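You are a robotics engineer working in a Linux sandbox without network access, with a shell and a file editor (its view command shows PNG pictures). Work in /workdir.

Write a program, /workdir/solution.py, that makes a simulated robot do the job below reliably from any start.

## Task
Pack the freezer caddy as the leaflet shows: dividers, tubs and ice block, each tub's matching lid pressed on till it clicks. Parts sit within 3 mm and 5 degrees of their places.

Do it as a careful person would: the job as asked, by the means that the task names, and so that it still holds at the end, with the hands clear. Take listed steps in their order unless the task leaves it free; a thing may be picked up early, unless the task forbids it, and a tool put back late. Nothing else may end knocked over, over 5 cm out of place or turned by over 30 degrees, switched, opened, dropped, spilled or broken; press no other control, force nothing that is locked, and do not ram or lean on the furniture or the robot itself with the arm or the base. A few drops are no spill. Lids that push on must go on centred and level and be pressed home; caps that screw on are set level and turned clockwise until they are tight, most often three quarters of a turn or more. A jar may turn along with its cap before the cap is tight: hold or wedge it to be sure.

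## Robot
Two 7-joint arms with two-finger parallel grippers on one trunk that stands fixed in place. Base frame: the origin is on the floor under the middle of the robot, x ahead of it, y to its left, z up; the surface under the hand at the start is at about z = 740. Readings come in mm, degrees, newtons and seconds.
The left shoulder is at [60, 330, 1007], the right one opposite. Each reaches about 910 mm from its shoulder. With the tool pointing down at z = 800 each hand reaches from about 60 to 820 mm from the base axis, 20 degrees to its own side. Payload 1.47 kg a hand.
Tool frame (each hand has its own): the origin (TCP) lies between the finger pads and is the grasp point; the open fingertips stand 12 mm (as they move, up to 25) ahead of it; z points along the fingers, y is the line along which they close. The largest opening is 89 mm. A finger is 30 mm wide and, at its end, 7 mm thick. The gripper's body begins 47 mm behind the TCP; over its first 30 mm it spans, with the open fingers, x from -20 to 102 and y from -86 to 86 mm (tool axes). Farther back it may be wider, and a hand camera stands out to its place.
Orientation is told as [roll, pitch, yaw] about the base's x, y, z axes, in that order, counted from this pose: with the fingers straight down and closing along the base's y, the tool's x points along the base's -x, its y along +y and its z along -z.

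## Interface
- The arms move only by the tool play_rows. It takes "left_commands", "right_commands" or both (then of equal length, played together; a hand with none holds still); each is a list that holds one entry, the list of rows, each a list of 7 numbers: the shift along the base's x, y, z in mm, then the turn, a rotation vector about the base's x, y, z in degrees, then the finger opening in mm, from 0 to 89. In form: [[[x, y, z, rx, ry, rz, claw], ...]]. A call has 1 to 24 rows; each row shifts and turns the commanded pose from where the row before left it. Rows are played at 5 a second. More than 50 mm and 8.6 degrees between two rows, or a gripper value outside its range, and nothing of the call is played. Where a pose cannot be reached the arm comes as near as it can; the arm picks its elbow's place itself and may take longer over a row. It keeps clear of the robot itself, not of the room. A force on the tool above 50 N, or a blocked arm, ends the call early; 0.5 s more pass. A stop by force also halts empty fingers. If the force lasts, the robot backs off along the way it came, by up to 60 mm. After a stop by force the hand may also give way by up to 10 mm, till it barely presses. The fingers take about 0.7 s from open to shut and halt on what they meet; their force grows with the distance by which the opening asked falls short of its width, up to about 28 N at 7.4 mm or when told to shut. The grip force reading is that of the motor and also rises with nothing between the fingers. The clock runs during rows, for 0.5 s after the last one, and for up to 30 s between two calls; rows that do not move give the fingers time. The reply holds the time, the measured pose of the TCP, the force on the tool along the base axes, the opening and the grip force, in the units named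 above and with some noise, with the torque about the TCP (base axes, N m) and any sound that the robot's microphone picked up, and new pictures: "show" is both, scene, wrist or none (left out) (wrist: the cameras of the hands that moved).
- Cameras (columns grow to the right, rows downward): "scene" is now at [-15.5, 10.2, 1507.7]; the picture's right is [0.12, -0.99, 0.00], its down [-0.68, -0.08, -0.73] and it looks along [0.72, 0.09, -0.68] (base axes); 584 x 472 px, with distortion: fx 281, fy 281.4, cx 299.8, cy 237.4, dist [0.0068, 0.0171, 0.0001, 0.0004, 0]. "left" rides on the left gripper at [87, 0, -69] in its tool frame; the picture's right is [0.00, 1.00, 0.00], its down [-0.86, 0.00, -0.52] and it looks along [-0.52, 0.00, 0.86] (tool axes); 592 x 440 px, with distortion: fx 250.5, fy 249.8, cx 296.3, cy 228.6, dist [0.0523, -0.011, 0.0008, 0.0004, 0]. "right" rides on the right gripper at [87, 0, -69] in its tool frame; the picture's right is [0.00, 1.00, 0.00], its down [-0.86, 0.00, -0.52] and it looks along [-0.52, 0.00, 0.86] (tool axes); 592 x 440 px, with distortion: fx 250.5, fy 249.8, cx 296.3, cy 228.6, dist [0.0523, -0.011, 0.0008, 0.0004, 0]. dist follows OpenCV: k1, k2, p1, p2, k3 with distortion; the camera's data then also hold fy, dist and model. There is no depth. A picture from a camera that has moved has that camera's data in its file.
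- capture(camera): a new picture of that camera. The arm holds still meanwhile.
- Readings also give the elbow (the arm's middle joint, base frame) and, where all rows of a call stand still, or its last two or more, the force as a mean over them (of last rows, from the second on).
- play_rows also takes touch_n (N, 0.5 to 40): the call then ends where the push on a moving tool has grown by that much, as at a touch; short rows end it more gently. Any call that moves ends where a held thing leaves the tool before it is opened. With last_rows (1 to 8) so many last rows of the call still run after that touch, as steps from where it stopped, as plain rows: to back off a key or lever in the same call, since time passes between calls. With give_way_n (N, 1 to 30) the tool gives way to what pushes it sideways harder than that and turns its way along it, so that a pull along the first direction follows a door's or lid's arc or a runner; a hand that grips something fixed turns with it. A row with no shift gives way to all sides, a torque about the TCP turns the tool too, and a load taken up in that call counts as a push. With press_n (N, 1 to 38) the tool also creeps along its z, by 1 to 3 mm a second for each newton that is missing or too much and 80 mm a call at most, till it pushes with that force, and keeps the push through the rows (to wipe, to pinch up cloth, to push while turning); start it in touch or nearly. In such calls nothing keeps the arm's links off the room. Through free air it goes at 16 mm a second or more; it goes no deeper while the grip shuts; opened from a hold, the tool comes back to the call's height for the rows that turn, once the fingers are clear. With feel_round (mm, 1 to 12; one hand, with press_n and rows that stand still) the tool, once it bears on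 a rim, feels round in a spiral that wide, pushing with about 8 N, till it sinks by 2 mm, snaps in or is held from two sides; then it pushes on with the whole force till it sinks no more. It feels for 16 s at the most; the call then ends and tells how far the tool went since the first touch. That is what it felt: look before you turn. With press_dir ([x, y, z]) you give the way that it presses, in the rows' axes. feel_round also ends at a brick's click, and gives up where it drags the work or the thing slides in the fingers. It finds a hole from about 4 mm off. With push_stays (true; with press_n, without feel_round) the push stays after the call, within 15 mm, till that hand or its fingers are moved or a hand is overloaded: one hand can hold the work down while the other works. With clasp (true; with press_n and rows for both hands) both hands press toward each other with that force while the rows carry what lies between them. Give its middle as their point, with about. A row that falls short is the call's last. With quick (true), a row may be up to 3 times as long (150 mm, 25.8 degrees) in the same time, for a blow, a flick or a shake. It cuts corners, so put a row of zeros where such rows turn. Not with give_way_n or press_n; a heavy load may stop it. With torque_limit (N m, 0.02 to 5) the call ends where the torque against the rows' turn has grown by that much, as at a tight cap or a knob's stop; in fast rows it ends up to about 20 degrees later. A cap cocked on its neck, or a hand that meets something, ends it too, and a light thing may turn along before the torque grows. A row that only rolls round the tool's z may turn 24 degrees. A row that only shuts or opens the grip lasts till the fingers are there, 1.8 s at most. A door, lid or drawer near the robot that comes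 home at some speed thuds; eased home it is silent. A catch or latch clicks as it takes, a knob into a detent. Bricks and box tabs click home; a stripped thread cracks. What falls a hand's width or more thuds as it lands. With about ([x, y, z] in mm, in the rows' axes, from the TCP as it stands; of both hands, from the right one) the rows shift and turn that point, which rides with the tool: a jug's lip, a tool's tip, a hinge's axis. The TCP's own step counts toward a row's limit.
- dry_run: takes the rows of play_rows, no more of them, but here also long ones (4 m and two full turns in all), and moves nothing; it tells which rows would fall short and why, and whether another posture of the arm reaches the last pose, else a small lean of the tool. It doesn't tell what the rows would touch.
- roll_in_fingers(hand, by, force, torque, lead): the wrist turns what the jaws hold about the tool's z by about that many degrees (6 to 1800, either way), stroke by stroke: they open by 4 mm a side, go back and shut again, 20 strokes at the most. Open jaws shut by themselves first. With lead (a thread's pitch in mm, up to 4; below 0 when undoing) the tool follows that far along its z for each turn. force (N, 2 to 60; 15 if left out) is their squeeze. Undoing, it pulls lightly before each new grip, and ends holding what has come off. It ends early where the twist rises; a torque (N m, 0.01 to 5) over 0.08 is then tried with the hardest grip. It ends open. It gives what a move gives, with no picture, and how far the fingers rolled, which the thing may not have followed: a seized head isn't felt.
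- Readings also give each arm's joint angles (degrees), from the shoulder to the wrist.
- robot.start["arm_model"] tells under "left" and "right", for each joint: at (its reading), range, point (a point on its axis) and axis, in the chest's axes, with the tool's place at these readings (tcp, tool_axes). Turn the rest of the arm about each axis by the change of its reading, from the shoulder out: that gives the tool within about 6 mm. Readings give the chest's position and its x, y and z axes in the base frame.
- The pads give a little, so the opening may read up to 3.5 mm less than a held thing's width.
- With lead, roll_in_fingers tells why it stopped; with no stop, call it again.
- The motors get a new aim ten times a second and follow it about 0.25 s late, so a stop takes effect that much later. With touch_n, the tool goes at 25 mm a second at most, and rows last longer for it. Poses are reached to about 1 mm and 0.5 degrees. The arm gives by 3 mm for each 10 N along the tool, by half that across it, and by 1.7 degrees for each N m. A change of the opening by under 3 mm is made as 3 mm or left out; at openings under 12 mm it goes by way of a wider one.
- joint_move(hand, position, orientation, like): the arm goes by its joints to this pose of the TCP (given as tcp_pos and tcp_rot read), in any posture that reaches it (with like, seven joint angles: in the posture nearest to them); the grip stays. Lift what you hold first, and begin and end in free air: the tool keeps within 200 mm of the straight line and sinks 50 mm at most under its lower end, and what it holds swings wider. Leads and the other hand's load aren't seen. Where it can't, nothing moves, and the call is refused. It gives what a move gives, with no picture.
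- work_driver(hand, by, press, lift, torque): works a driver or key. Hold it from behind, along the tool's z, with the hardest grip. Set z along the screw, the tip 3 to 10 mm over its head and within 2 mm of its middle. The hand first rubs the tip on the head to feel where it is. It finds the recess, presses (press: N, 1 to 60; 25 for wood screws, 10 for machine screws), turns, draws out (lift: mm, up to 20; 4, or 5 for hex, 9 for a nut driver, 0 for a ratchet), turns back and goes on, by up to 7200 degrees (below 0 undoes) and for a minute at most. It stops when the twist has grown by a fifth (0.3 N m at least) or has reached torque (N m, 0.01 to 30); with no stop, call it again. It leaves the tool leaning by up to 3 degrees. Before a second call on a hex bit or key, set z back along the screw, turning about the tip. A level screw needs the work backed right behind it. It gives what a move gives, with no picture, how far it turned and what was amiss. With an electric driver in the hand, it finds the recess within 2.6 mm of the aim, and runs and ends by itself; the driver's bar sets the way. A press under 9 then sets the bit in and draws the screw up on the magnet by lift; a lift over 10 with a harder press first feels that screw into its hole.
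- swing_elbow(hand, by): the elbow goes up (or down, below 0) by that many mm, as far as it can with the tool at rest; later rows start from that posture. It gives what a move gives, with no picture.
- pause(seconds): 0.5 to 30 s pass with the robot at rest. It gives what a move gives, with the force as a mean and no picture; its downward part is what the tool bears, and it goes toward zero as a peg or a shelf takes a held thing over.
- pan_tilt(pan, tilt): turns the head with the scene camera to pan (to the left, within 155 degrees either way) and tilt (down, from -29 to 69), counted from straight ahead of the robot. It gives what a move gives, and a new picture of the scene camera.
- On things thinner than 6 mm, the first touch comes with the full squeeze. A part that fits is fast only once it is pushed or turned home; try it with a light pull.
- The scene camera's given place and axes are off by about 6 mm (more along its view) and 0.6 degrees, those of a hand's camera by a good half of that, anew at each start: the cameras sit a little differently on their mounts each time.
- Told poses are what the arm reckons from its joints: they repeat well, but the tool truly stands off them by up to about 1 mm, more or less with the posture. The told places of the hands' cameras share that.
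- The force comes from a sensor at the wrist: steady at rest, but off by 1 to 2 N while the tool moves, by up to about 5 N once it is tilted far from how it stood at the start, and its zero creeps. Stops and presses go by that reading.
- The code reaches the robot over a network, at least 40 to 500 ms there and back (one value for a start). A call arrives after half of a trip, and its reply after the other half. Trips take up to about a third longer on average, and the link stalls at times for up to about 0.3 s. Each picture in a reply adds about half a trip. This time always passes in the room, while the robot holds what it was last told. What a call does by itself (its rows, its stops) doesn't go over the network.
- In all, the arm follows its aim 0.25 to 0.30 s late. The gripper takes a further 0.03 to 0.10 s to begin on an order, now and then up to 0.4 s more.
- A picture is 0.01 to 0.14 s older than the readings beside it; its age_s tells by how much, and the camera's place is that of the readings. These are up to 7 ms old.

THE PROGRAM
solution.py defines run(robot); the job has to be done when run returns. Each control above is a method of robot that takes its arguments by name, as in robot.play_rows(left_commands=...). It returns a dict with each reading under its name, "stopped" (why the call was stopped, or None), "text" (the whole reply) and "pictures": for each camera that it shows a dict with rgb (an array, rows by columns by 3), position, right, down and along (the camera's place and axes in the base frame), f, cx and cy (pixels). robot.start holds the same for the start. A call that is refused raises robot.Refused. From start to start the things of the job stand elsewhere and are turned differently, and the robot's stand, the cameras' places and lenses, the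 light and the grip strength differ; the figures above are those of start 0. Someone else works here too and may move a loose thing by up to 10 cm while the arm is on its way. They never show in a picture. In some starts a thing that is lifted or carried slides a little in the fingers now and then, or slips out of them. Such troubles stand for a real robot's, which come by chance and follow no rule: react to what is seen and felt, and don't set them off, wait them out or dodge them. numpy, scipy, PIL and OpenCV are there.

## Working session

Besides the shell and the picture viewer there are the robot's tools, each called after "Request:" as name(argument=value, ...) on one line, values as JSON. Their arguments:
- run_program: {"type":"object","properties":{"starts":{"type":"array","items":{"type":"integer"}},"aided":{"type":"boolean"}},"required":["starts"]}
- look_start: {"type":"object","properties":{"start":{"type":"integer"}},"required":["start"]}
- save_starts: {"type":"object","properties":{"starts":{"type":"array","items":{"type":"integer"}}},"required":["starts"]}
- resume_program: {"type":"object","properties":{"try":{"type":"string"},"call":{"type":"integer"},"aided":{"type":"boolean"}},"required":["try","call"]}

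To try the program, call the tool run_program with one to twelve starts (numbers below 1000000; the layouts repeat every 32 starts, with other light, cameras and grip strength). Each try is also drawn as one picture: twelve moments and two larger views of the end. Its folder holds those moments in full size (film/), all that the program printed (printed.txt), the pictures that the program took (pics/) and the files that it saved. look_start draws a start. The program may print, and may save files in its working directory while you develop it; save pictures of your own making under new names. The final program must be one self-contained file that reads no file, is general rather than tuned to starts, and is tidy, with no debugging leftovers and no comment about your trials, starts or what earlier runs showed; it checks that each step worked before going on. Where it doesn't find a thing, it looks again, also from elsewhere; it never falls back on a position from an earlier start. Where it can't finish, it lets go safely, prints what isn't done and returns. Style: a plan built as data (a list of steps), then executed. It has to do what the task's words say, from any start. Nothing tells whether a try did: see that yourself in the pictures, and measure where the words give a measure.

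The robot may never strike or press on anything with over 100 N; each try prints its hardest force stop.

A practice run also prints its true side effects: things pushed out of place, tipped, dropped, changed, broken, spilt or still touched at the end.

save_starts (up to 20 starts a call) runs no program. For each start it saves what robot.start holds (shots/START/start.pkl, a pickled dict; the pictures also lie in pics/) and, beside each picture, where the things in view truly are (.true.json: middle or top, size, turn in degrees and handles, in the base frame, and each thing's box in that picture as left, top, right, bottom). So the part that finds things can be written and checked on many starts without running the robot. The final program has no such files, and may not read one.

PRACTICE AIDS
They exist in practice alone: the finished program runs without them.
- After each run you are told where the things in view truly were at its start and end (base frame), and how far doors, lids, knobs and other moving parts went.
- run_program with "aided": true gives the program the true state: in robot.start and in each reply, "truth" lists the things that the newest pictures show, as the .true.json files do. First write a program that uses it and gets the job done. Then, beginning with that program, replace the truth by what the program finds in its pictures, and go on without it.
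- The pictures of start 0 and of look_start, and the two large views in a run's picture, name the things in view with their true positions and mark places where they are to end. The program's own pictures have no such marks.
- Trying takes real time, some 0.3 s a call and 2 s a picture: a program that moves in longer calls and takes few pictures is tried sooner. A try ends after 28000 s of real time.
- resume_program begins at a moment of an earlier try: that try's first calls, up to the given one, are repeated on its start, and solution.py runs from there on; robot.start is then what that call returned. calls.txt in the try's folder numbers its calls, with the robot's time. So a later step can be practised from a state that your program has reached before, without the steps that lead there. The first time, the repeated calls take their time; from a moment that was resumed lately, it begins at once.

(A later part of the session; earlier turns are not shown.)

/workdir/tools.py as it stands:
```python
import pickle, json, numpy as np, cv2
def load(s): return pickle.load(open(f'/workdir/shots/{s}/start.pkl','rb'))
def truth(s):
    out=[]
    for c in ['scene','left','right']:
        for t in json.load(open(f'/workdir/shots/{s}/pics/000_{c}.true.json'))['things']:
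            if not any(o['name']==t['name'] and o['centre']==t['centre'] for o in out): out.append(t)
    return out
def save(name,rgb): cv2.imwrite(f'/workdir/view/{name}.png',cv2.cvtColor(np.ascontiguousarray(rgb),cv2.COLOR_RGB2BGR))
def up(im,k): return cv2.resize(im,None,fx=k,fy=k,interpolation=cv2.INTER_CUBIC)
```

View /workdir/view/g0.png

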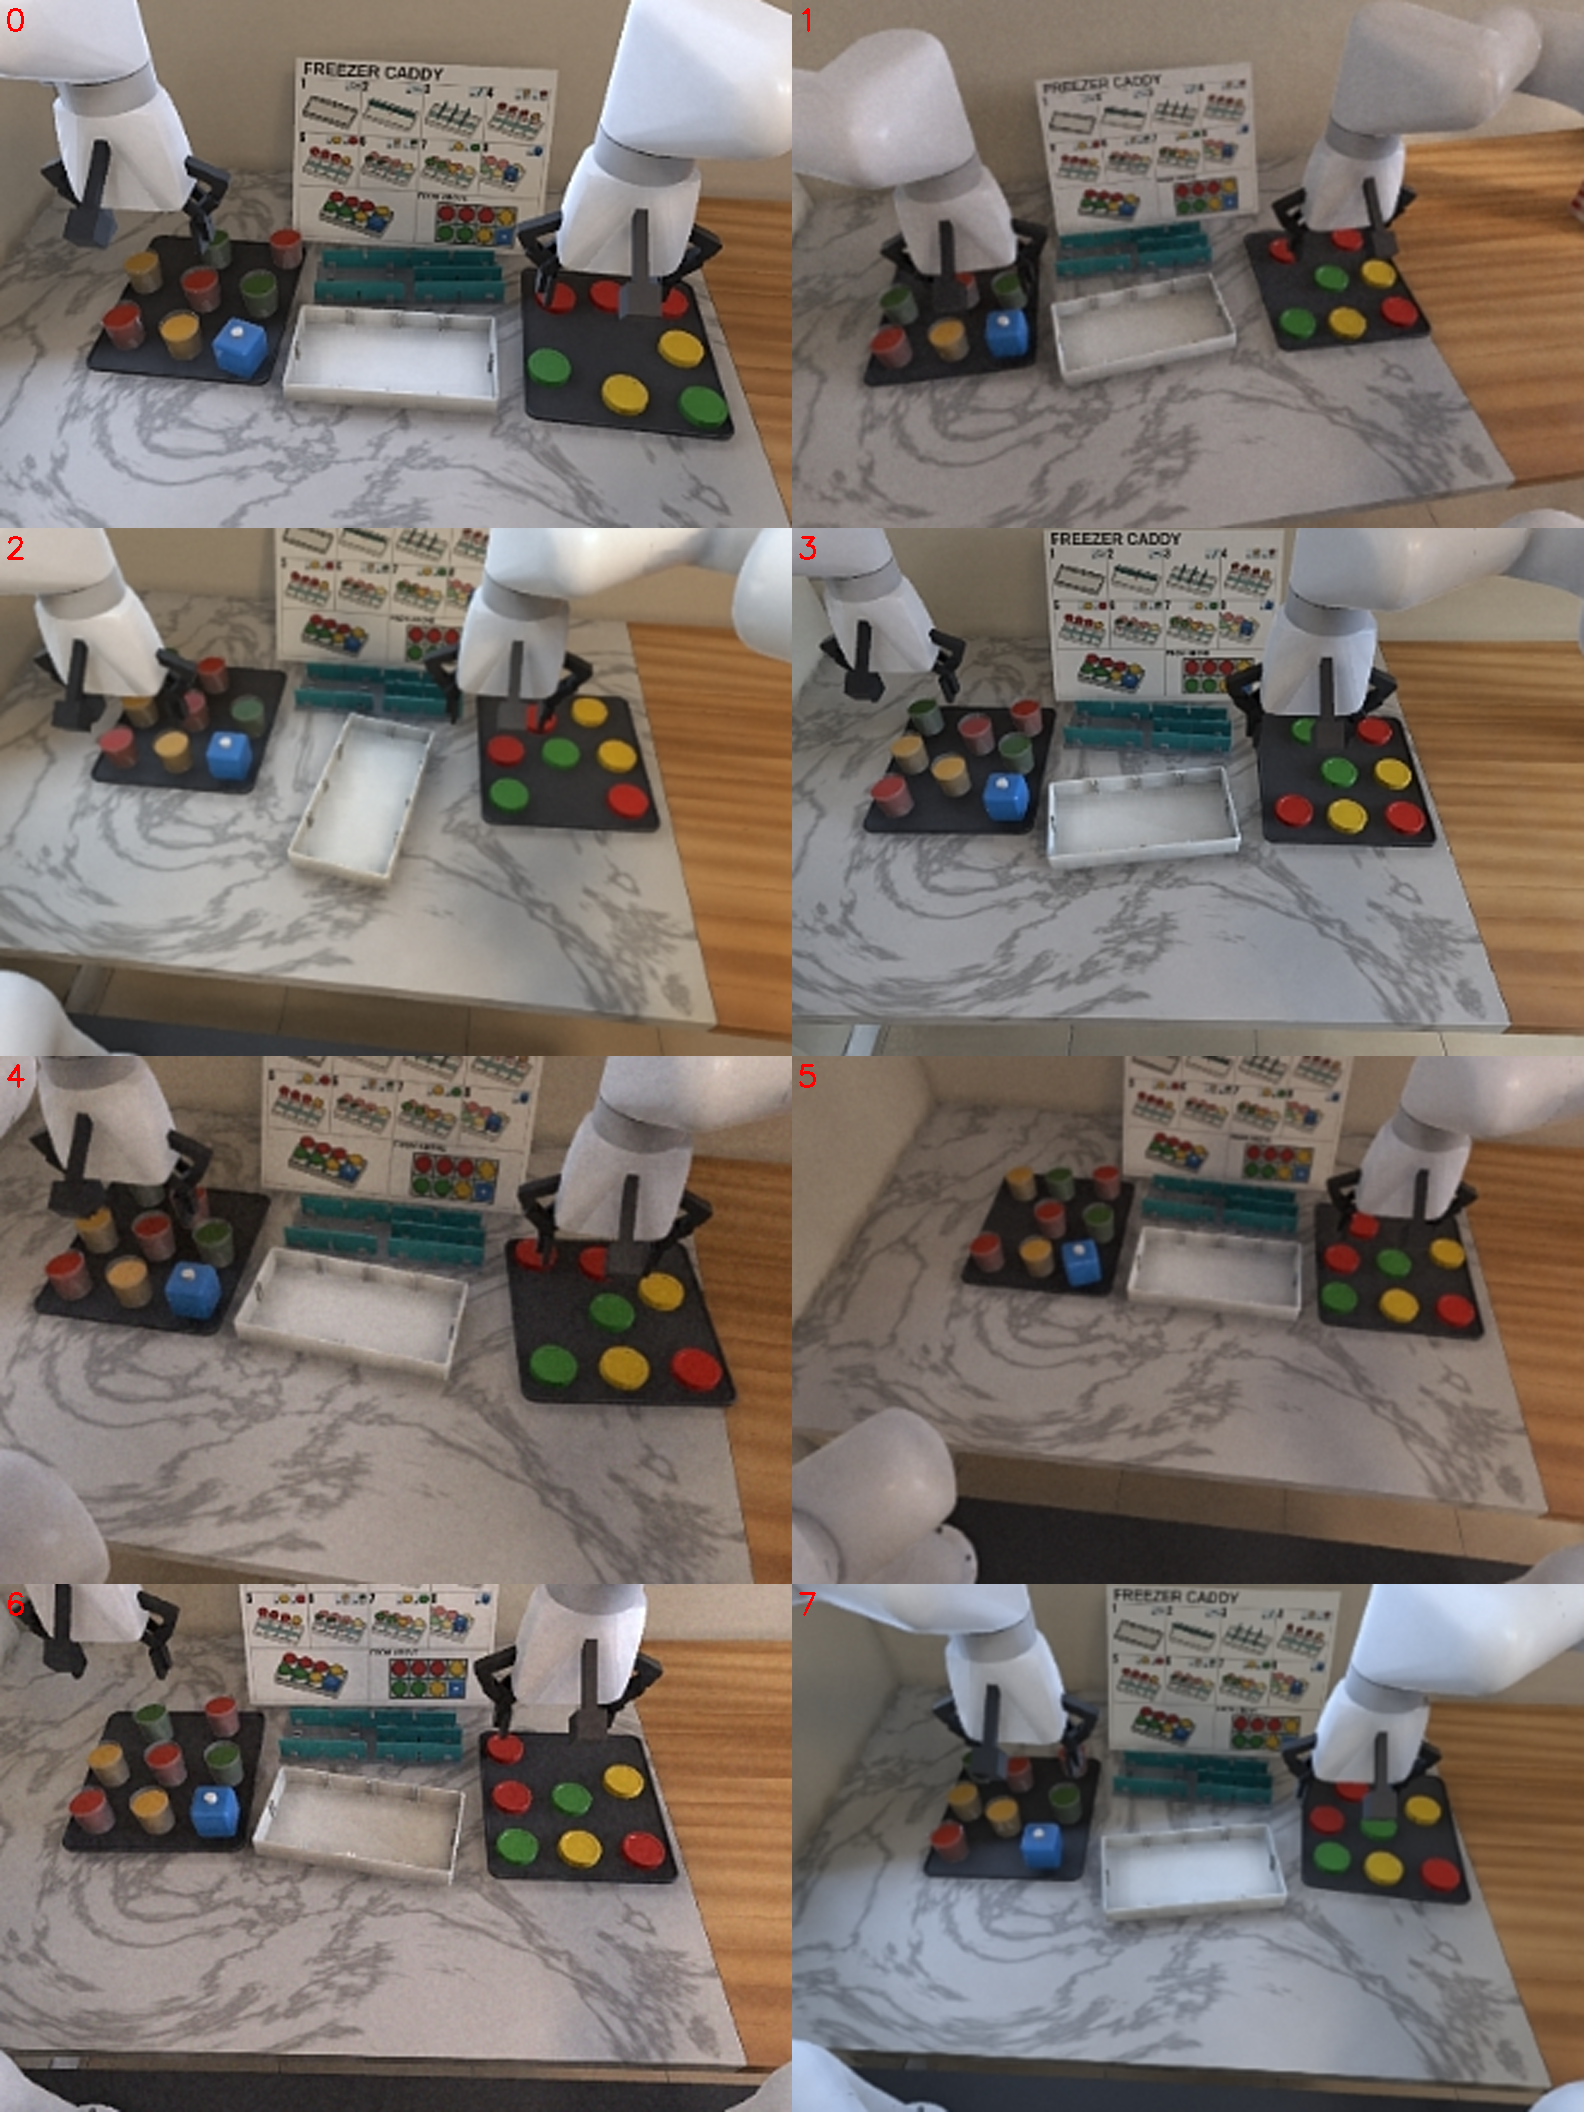

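View /workdir/view/g1.png

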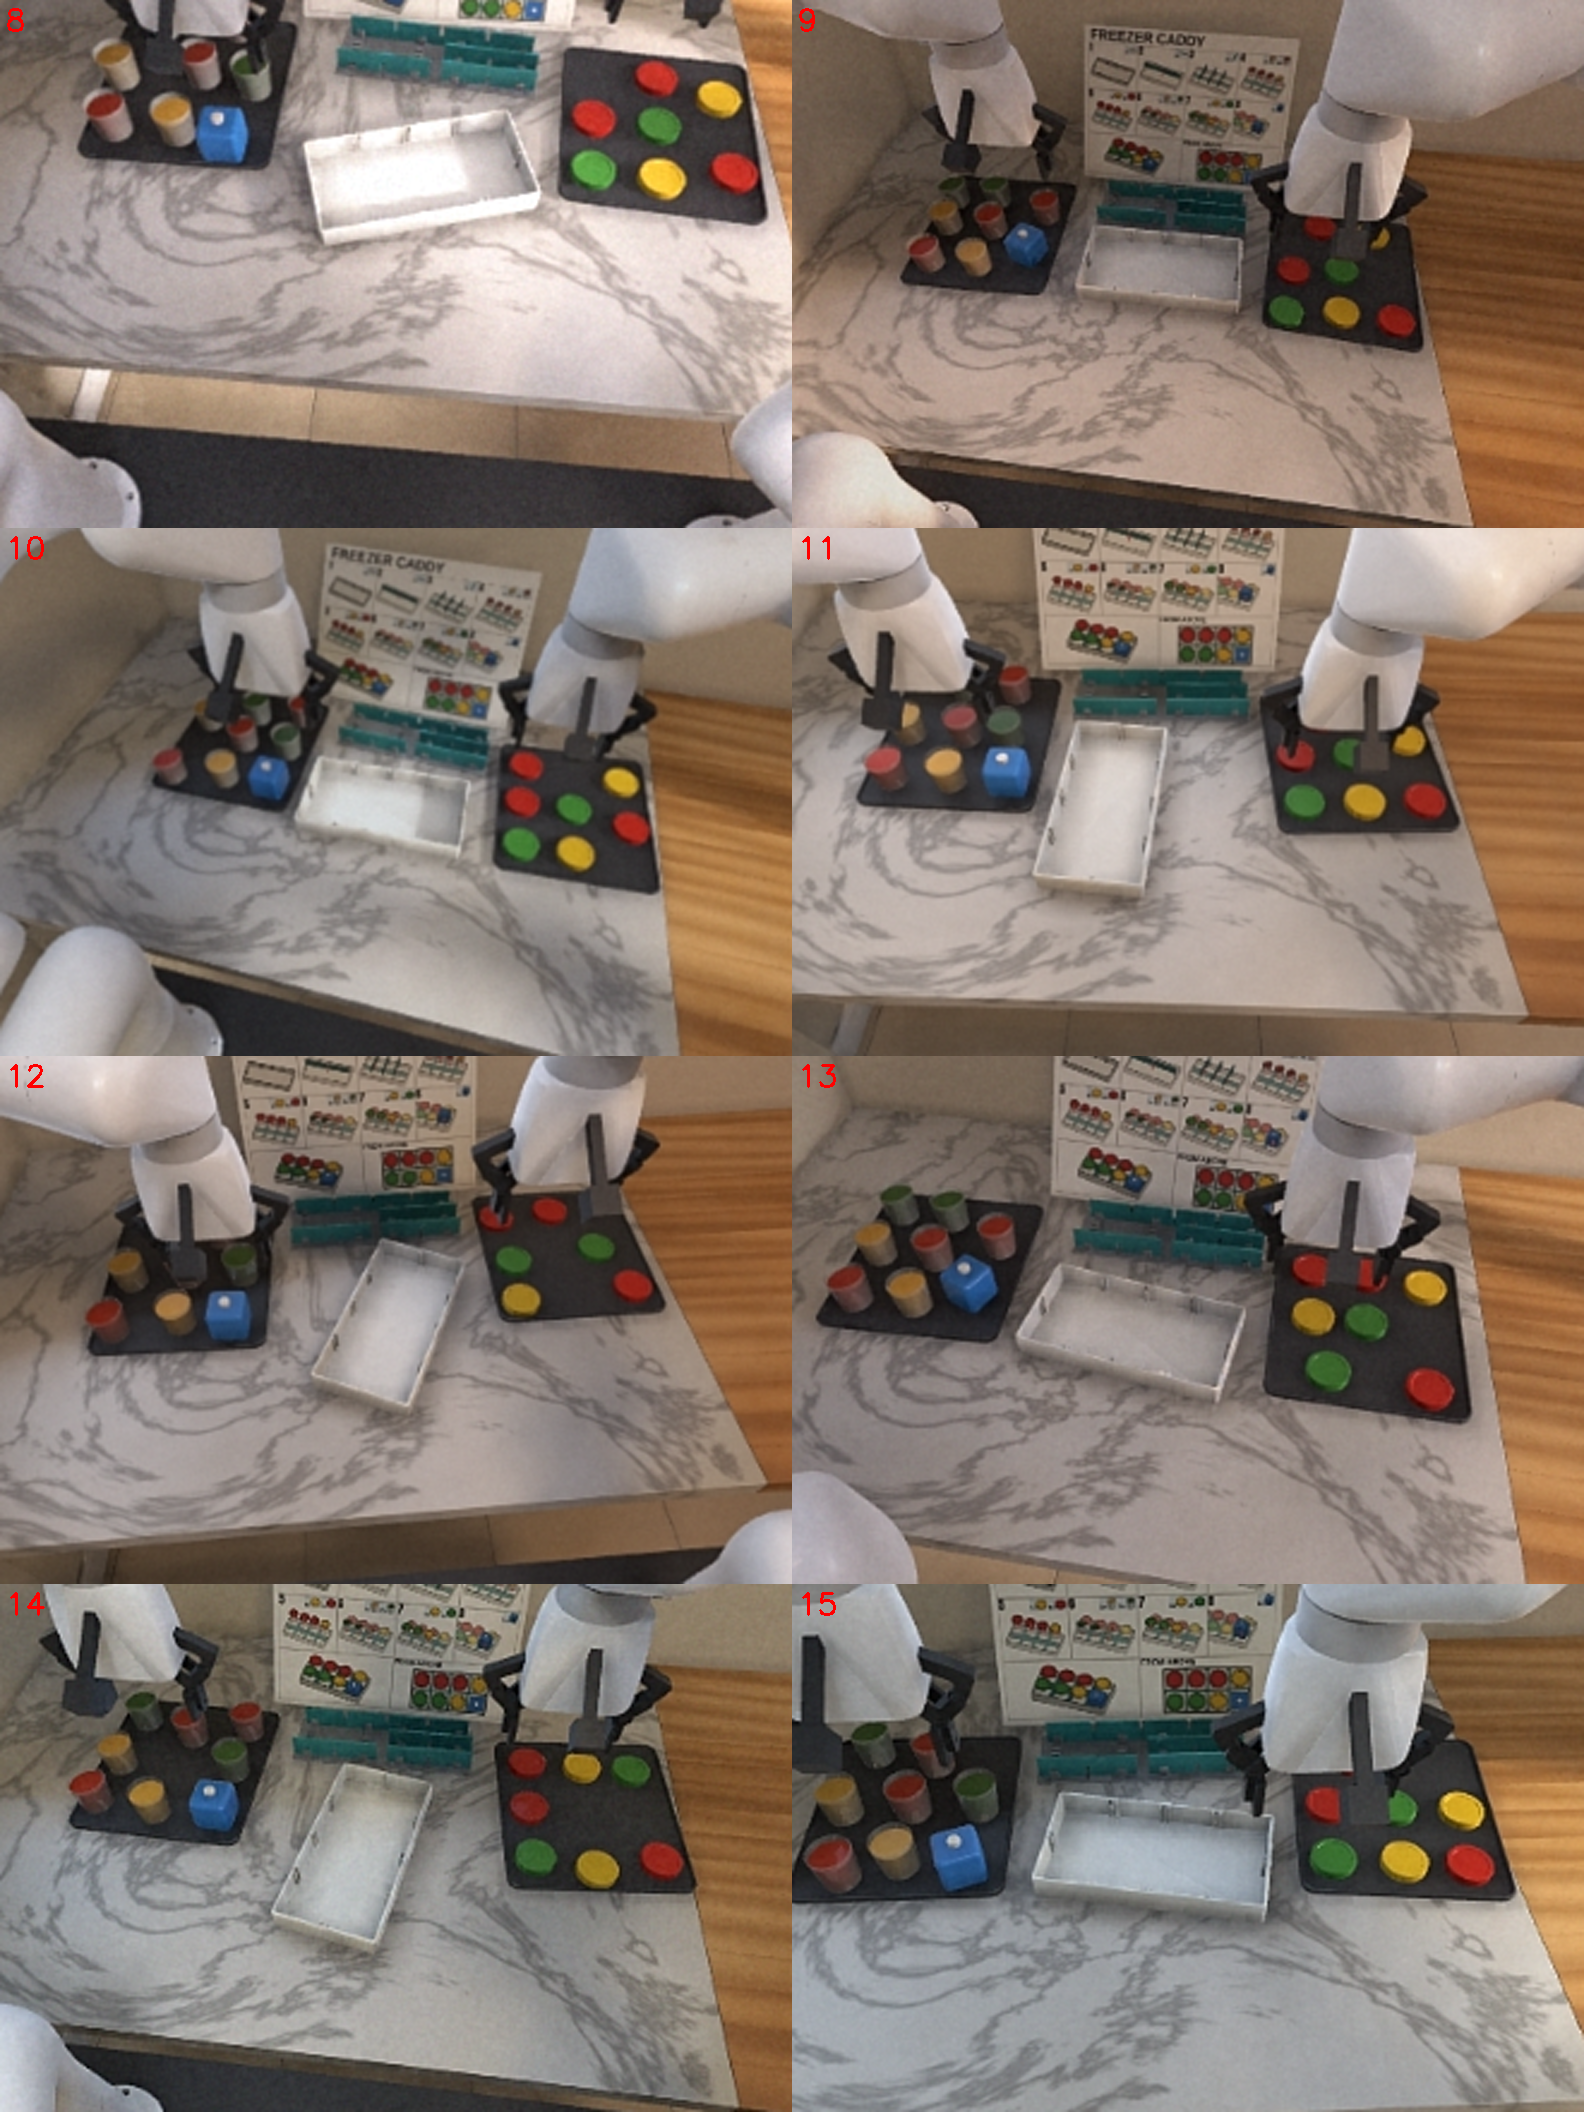

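View /workdir/view/g2.png

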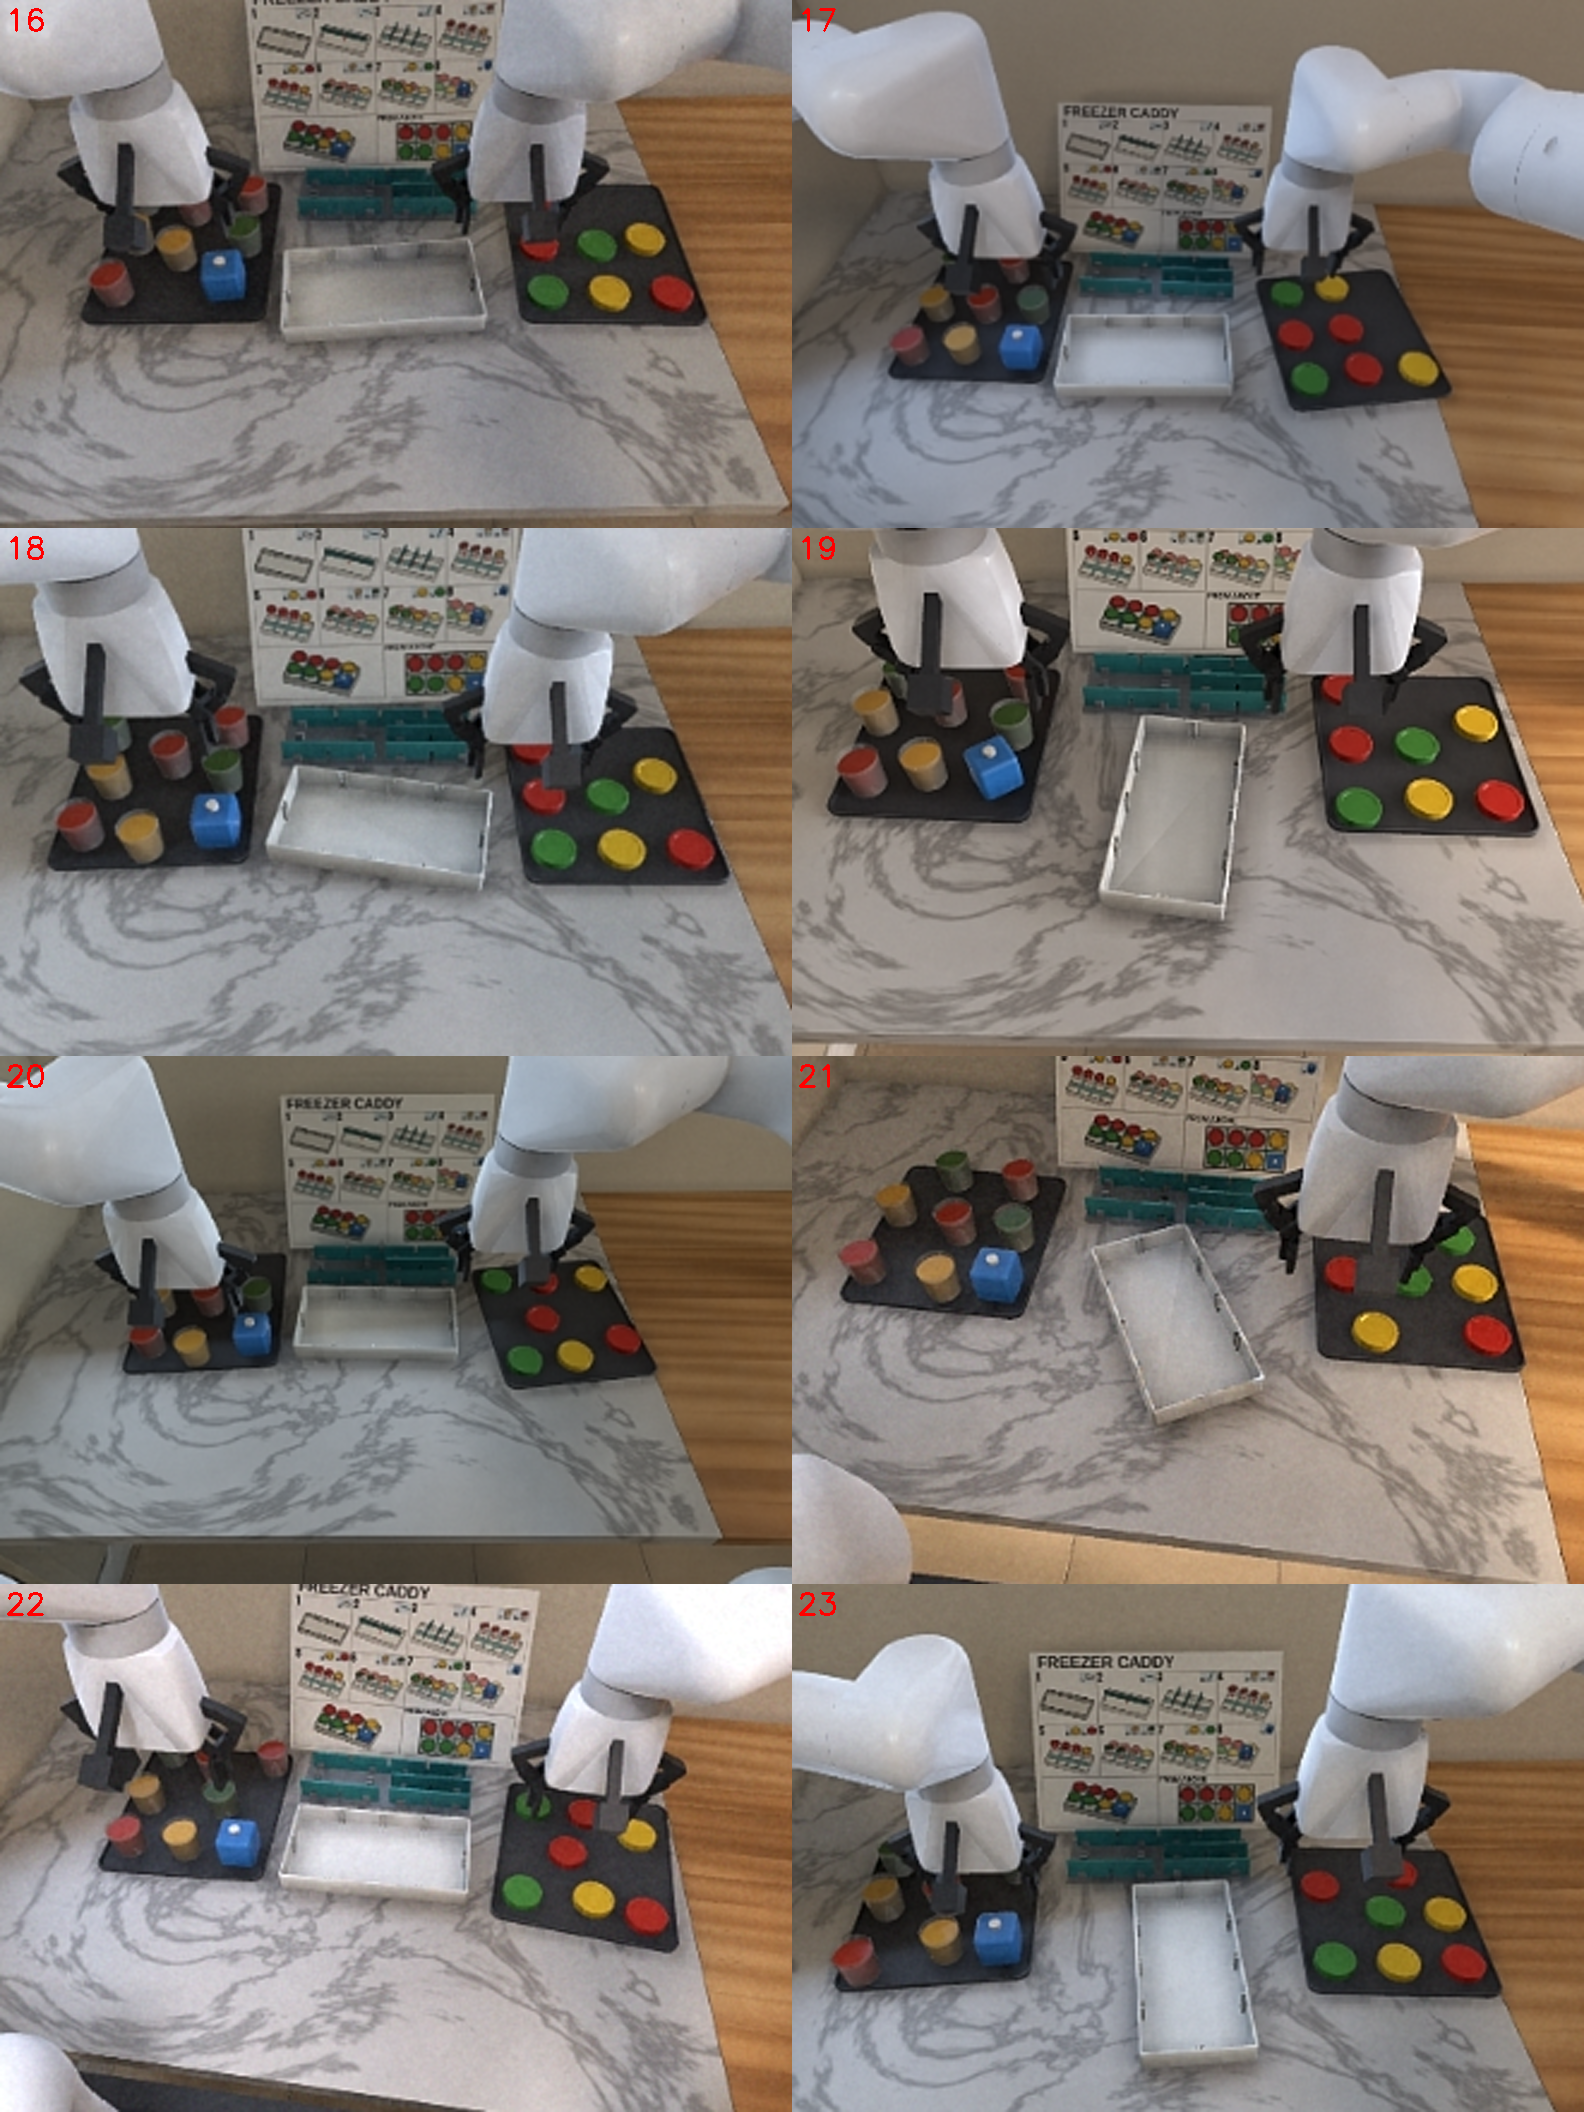

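View /workdir/view/g3.png

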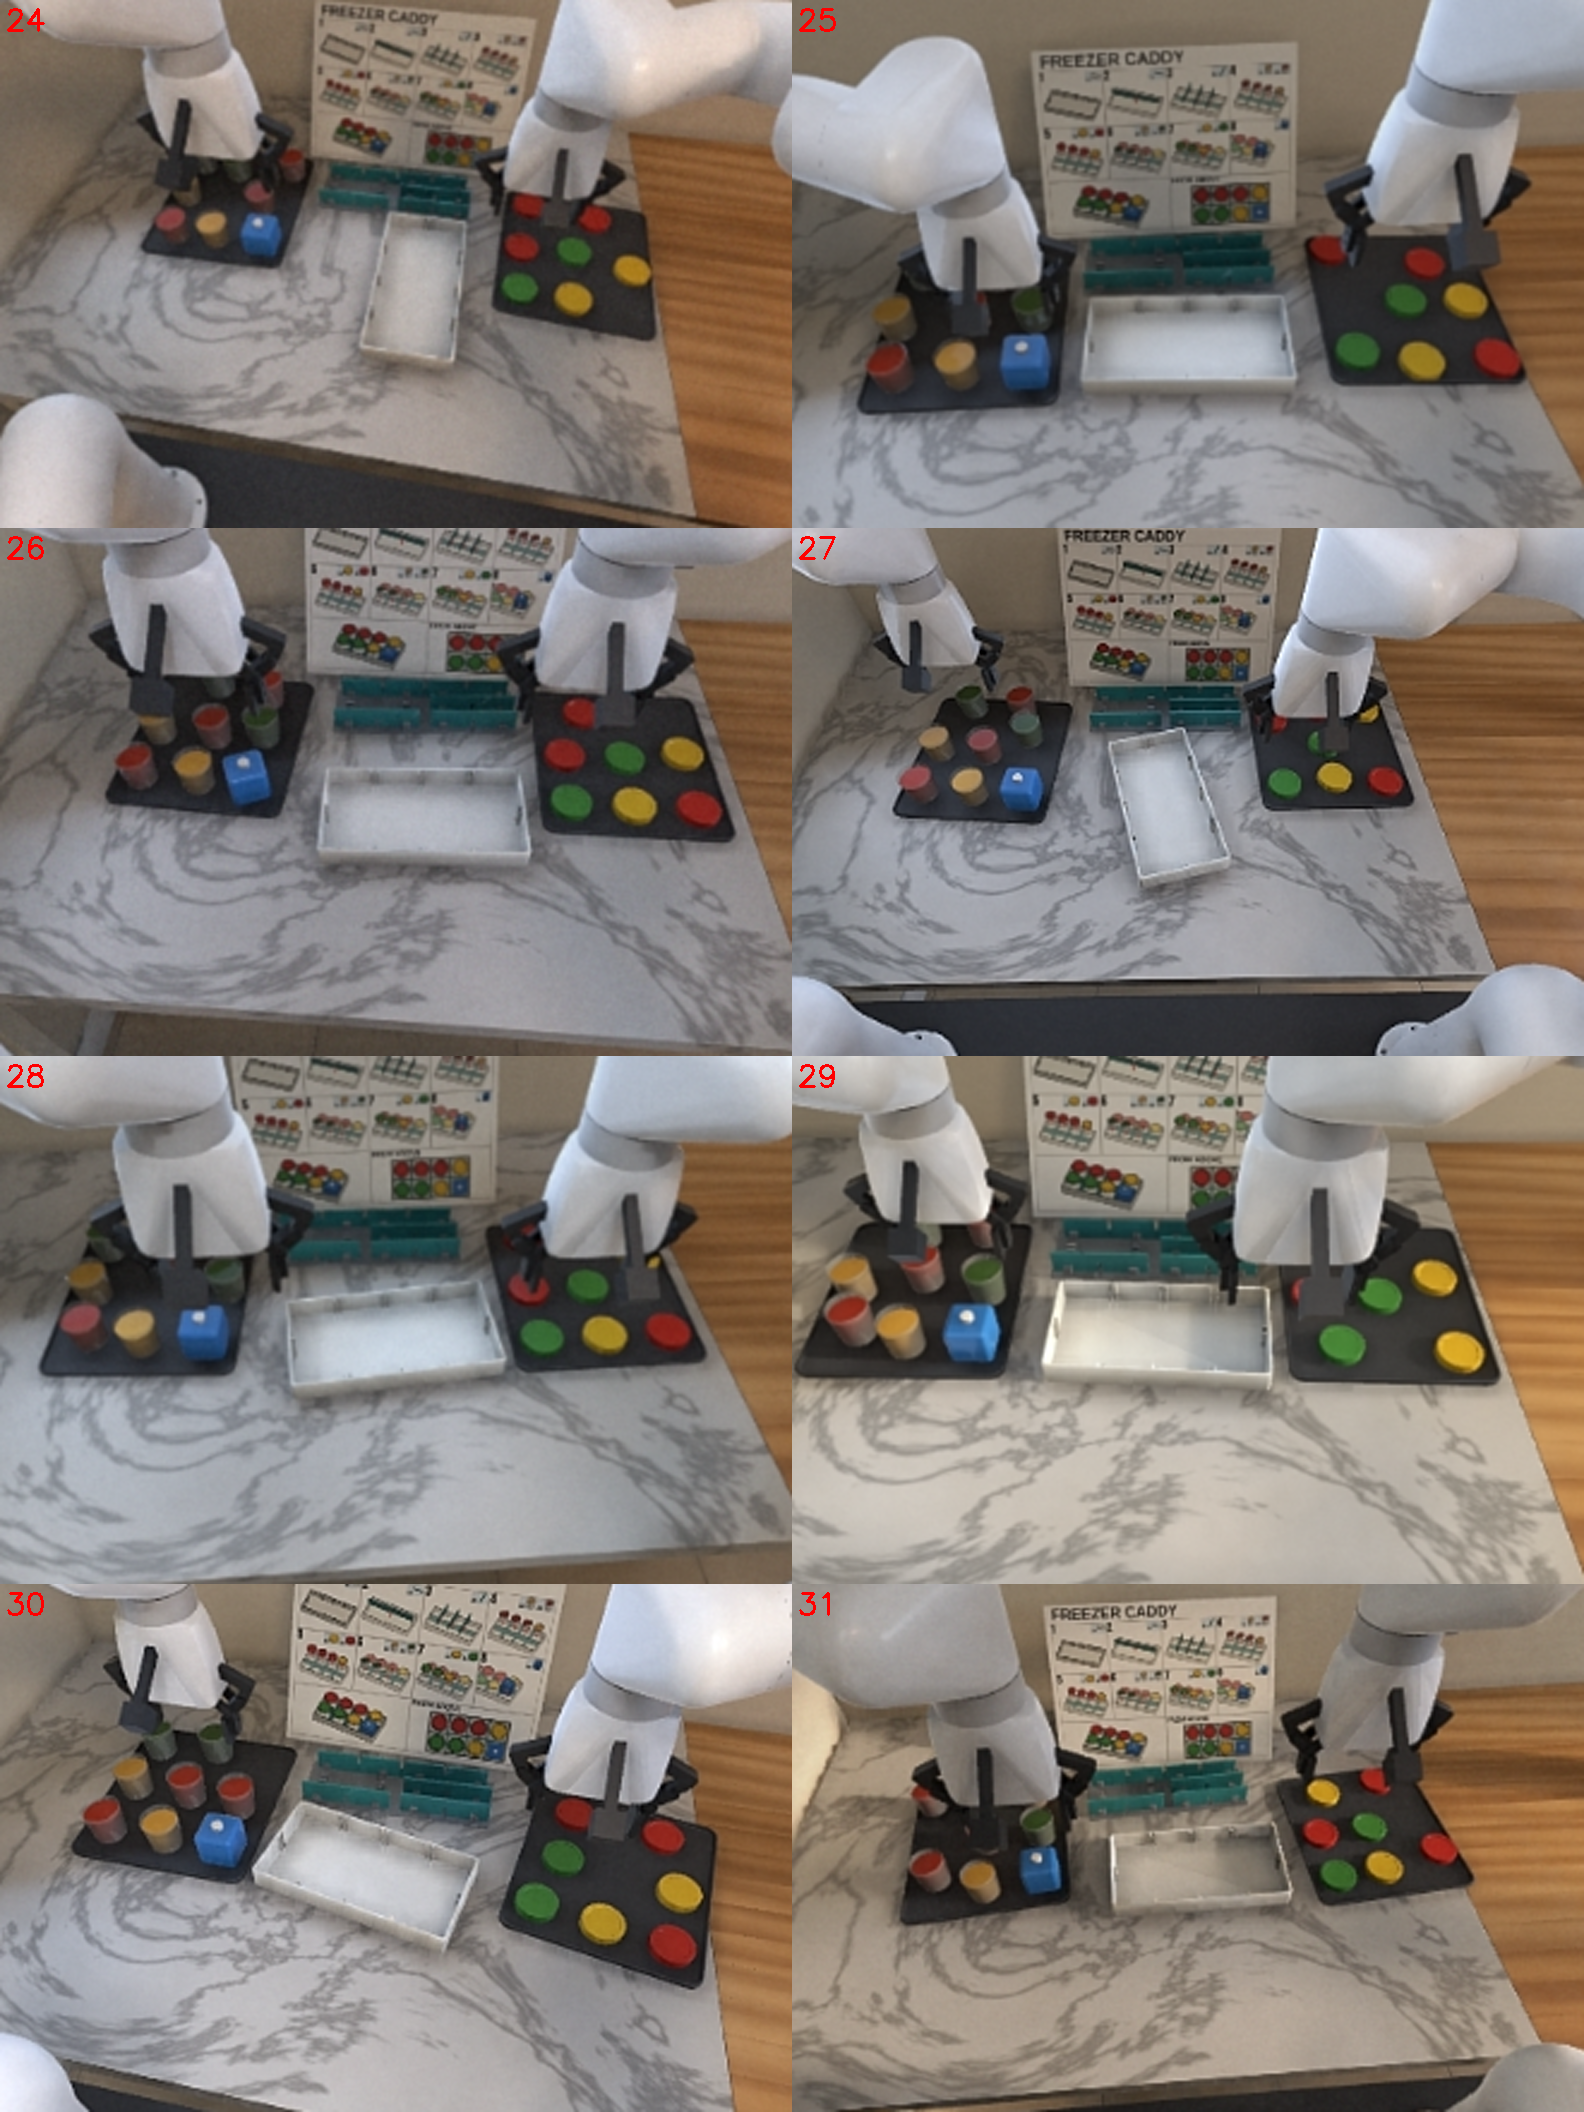

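```bash
cd /workdir; python3 -c "
from tools import *
for s in range(32):
    T=truth(s); d=load(s)
    f=lambda n:[(int(t['centre'][0]),int(t['centre'][1])) for t in T if n in t['name']]
    sc=d['pictures']['scene'];l=d['pictures']['left'];r=d['pictures']['right']
    print(s,'tubs',f('frozen'),'lids',f('lid'),'short',f('short'))
    print('    ',sc['rgb'].shape,sc['f'],l['rgb'].shape,l['f'],r['f'],l['dist'][:2],np.round(l['position']-d['left_tcp_pos'],1),np.round(l['along'],3))
"
```

```text
0 tubs [(672, 365), (589, 456), (781, 257), (579, 366), (671, 274), (768, 374), (702, 469)] lids [(741, -348), (734, -178), (745, -261)] short [(706, 127), (721, -28), (757, -25)]
     (472, 584, 3) 281.0 (440, 592, 3) 250.5 250.5 [ 0.0523 -0.011 ] [-87.2  -0.8  68. ] [ 0.517 -0.    -0.856]
1 tubs [(685, 267), (574, 364), (760, 181), (574, 273), (667, 182), (664, 371), (777, 281)] lids [(534, -488), (713, -336), (726, -468)] short [(719, 35), (718, -121), (754, -121)]
     (472, 584, 3) 228.5 (440, 592, 3) 250.5 250.5 [ 0.0523 -0.011 ] [-86.3   0.8  68.6] [ 0.517  0.001 -0.856]
2 tubs [(660, 412), (567, 503), (756, 403), (567, 412), (655, 311), (772, 493), (660, 503)] lids [(562, -308), (646, -122), (726, -179)] short [(724, 178), (724, 22), (760, 22)]
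     (472, 584, 3) 250.2 (440, 592, 3) 250.5 250.5 [ 0.0523 -0.011 ] [-85.7  -0.9  68.3] [ 0.516  0.001 -0.856]
3 tubs [(706, 349), (567, 453), (753, 271), (611, 369), (660, 271), (753, 453), (660, 453)] lids [(552, -363), (564, -188), (748, -355)] short [(714, 132), (704, -23), (740, -26)]
     (472, 584, 3) 244.8 (440, 592, 3) 250.5 250.5 [ 0.0523 -0.011 ] [-86.2   0.2  68.6] [ 0.518  0.    -0.856]
4 tubs [(669, 470), (576, 562), (741, 440), (576, 471), (668, 379), (780, 529), (669, 561)] lids [(566, -293), (744, -85), (738, -178)] short [(711, 217), (712, 61), (748, 61)]
     (472, 584, 3) 293.6 (440, 592, 3) 250.5 250.5 [ 0.0523 -0.011 ] [-87.2  -0.5  68.3] [ 0.519  0.001 -0.855]
5 tubs [(663, 313), (571, 404), (778, 230), (570, 313), (663, 222), (762, 318), (754, 394)] lids [(555, -403), (648, -222), (738, -265)] short [(725, 84), (715, -72), (751, -74)]
     (472, 584, 3) 226.8 (440, 592, 3) 250.5 250.5 [ 0.0523 -0.011 ] [-87.1   0.   67.9] [ 0.518  0.001 -0.855]
6 tubs [(616, 353), (521, 443), (727, 286), (523, 352), (617, 262), (707, 395), (614, 444)] lids [(483, -364), (579, -184), (683, -183)] short [(665, 115), (662, -41), (698, -42)]
     (472, 584, 3) 256.0 (440, 592, 3) 250.5 250.5 [ 0.0523 -0.011 ] [-87.1  -1.1  68.3] [ 0.517 -0.    -0.856]
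7 tubs [(684, 336), (516, 412), (727, 239), (575, 334), (612, 232), (702, 415), (609, 414)] lids [(508, -409), (617, -236), (697, -293)] short [(673, 87), (663, -69), (699, -71)]
     (472, 584, 3) 222.6 (440, 592, 3) 250.5 250.5 [ 0.0523 -0.011 ] [-85.5  -0.2  68.2] [ 0.516  0.    -0.856]
8 tubs [(685, 337), (576, 440), (786, 303), (576, 349), (668, 258), (777, 421), (672, 456)] lids [(570, -413), (651, -232), (737, -329)] short [(723, 74), (710, -82), (746, -84)]
     (472, 584, 3) 284.1 (440, 592, 3) 250.5 250.5 [ 0.0523 -0.011 ] [-85.8  -0.1  68.2] [ 0.518  0.001 -0.855]
9 tubs [(613, 442), (518, 531), (662, 348), (520, 440), (695, 461), (682, 546), (611, 533)] lids [(496, -314), (584, -142), (700, -196)] short [(674, 178), (674, 22), (710, 22)]
     (472, 584, 3) 214.1 (440, 592, 3) 250.5 250.5 [ 0.0523 -0.011 ] [-86.   -0.1  68.8] [ 0.518  0.001 -0.856]
10 tubs [(610, 462), (501, 562), (703, 371), (517, 462), (610, 371), (687, 464), (648, 553)] lids [(580, -275), (592, -86), (681, -87)] short [(666, 215), (659, 59), (695, 57)]
     (472, 584, 3) 216.9 (440, 592, 3) 250.5 250.5 [ 0.0523 -0.011 ] [-87.6   0.6  68. ] [ 0.518  0.002 -0.855]
11 tubs [(658, 354), (566, 447), (758, 290), (565, 356), (651, 283), (762, 379), (659, 445)] lids [(547, -366), (631, -180), (717, -225)] short [(720, 117), (724, -39), (760, -38)]
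     (472, 584, 3) 254.0 (440, 592, 3) 250.5 250.5 [ 0.0523 -0.011 ] [-87.4  -0.1  68.2] [ 0.517  0.001 -0.856]
12 tubs [(653, 268), (555, 371), (740, 220), (560, 270), (651, 177), (757, 313), (655, 359)] lids [(570, -456), (747, -267), (757, -367)] short [(724, 28), (724, -128), (760, -128)]
     (472, 584, 3) 248.0 (440, 592, 3) 250.5 250.5 [ 0.0523 -0.011 ] [-85.9  -0.1  68.4] [ 0.516  0.    -0.857]
13 tubs [(654, 499), (558, 586), (696, 411), (561, 495), (743, 506), (743, 594), (651, 590)] lids [(532, -235), (724, -74), (727, -155)] short [(724, 228), (724, 72), (760, 72)]
     (472, 584, 3) 283.3 (440, 592, 3) 250.5 250.5 [ 0.0523 -0.011 ] [-87.2   0.1  68.5] [ 0.515  0.    -0.857]
14 tubs [(686, 423), (530, 533), (710, 333), (521, 436), (618, 335), (715, 515), (612, 522)] lids [(517, -330), (595, -141), (689, -139)] short [(674, 178), (674, 22), (710, 22)]
     (472, 584, 3) 254.9 (440, 592, 3) 250.5 250.5 [ 0.0523 -0.011 ] [-87.3  -0.5  68.4] [ 0.518  0.    -0.855]
15 tubs [(660, 312), (550, 382), (747, 293), (567, 312), (660, 221), (770, 382), (660, 403)] lids [(535, -415), (646, -251), (737, -297)] short [(724, 78), (724, -78), (760, -78)]
     (472, 584, 3) 305.8 (440, 592, 3) 250.5 250.5 [ 0.0523 -0.011 ] [-86.9  -0.9  68.6] [ 0.518  0.002 -0.856]
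16 tubs [(723, 305), (561, 396), (746, 212), (626, 313), (653, 213), (747, 394), (661, 385)] lids [(539, -428), (640, -250), (748, -289)] short [(723, 66), (720, -90), (756, -91)]
     (472, 584, 3) 263.3 (440, 592, 3) 250.5 250.5 [ 0.0523 -0.011 ] [-87.5  -0.6  68.5] [ 0.516  0.002 -0.856]
17 tubs [(604, 408), (506, 508), (708, 383), (513, 418), (606, 317), (712, 500), (603, 499)] lids [(517, -263), (582, -157), (602, -248)] short [(674, 178), (674, 22), (710, 22)]
     (472, 584, 3) 222.8 (440, 592, 3) 250.5 250.5 [ 0.0523 -0.011 ] [-86.2   0.1  68.1] [ 0.519 -0.    -0.855]
18 tubs [(694, 299), (564, 398), (755, 221), (543, 311), (662, 219), (750, 403), (655, 380)] lids [(529, -423), (625, -242), (723, -238)] short [(712, 71), (708, -85), (744, -86)]
     (472, 584, 3) 287.4 (440, 592, 3) 250.5 250.5 [ 0.0523 -0.011 ] [-85.7  -0.2  68.5] [ 0.515  0.002 -0.857]
19 tubs [(696, 346), (567, 429), (746, 240), (579, 349), (653, 243), (753, 422), (678, 441)] lids [(549, -408), (645, -228), (755, -230)] short [(721, 84), (716, -72), (752, -73)]
     (472, 584, 3) 295.2 (440, 592, 3) 250.5 250.5 [ 0.0523 -0.011 ] [-87.7   0.   68.3] [ 0.515 -0.    -0.857]
20 tubs [(657, 325), (559, 410), (750, 343), (541, 328), (663, 234), (745, 421), (652, 416)] lids [(577, -436), (625, -300), (725, -318)] short [(724, 78), (724, -78), (760, -78)]
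     (472, 584, 3) 220.2 (440, 592, 3) 250.5 250.5 [ 0.0523 -0.011 ] [-86.7   0.6  68.6] [ 0.518  0.001 -0.856]
21 tubs [(654, 430), (564, 537), (762, 360), (547, 419), (653, 339), (771, 471), (682, 533)] lids [(553, -335), (640, -151), (749, -204)] short [(724, 178), (724, 22), (760, 22)]
     (472, 584, 3) 279.5 (440, 592, 3) 250.5 250.5 [ 0.0523 -0.011 ] [-86.9  -0.7  68.3] [ 0.517 -0.001 -0.856]
22 tubs [(696, 425), (514, 508), (724, 323), (519, 418), (614, 384), (723, 516), (607, 514)] lids [(489, -305), (595, -196), (683, -232)] short [(670, 192), (672, 36), (708, 36)]
     (472, 584, 3) 243.4 (440, 592, 3) 250.5 250.5 [ 0.0523 -0.011 ] [-87.3   0.1  68.5] [ 0.516  0.002 -0.857]
23 tubs [(660, 326), (537, 417), (759, 336), (571, 308), (728, 228), (747, 423), (655, 417)] lids [(536, -433), (688, -257), (717, -389)] short [(724, 78), (724, -78), (760, -78)]
     (472, 584, 3) 271.2 (440, 592, 3) 250.5 250.5 [ 0.0523 -0.011 ] [-86.7   0.8  68.5] [ 0.515  0.001 -0.857]
24 tubs [(617, 364), (525, 502), (722, 330), (528, 425), (701, 440), (712, 520), (619, 518)] lids [(599, -139), (709, -153), (693, -275)] short [(656, 188), (660, 32), (696, 33)]
     (472, 584, 3) 214.6 (440, 592, 3) 250.5 250.5 [ 0.0523 -0.011 ] [-87.3   1.1  68.3] [ 0.516 -0.    -0.856]
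25 tubs [(607, 256), (515, 348), (691, 230), (514, 257), (605, 165), (701, 345), (602, 363)] lids [(492, -488), (721, -302), (679, -447)] short [(667, 24), (664, -131), (700, -132)]
     (472, 584, 3) 270.7 (440, 592, 3) 250.5 250.5 [ 0.0523 -0.011 ] [-87.2  -1.   68.3] [ 0.517 -0.001 -0.856]
26 tubs [(663, 331), (575, 426), (757, 261), (570, 335), (670, 254), (780, 351), (668, 422)] lids [(567, -403), (660, -221), (755, -258)] short [(711, 76), (719, -80), (755, -78)]
     (472, 584, 3) 267.9 (440, 592, 3) 250.5 250.5 [ 0.0523 -0.011 ] [-86.2  -1.   68.3] [ 0.519  0.    -0.855]
27 tubs [(601, 334), (516, 432), (713, 285), (508, 341), (640, 262), (719, 384), (608, 424)] lids [(524, -396), (679, -210), (709, -303)] short [(674, 78), (674, -78), (710, -78)]
     (472, 584, 3) 214.0 (440, 592, 3) 250.5 250.5 [ 0.0523 -0.011 ] [-86.1   0.4  68.6] [ 0.518  0.001 -0.856]
28 tubs [(707, 269), (581, 365), (745, 187), (565, 290), (658, 176), (757, 369), (664, 375)] lids [(536, -455), (629, -274), (740, -289)] short [(721, 45), (716, -111), (752, -112)]
     (472, 584, 3) 276.2 (440, 592, 3) 250.5 250.5 [ 0.0523 -0.011 ] [-86.7   0.7  68.7] [ 0.518 -0.001 -0.855]
29 tubs [(685, 363), (588, 432), (778, 294), (567, 362), (660, 271), (771, 386), (660, 453)] lids [(770, -179), (660, -185), (757, -265)] short [(708, 118), (705, -38), (741, -39)]
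     (472, 584, 3) 298.0 (440, 592, 3) 250.5 250.5 [ 0.0523 -0.011 ] [-86.5   0.5  68.5] [ 0.517 -0.001 -0.856]
30 tubs [(610, 462), (517, 553), (604, 378), (517, 462), (716, 456), (703, 553), (610, 553)] lids [(491, -267), (684, -266), (702, -136)] short [(655, 220), (662, 64), (698, 66)]
     (472, 584, 3) 269.2 (440, 592, 3) 250.5 250.5 [ 0.0523 -0.011 ] [-86.   -0.8  68.2] [ 0.517  0.001 -0.856]
31 tubs [(606, 278), (534, 357), (703, 394), (505, 272), (615, 188), (682, 309), (706, 208)] lids [(532, -504), (581, -308), (702, -447)] short [(669, 34), (677, -121), (713, -120)]
     (472, 584, 3) 229.0 (440, 592, 3) 250.5 250.5 [ 0.0523 -0.011 ] [-86.7   0.6  68.7] [ 0.516  0.002 -0.856]
```

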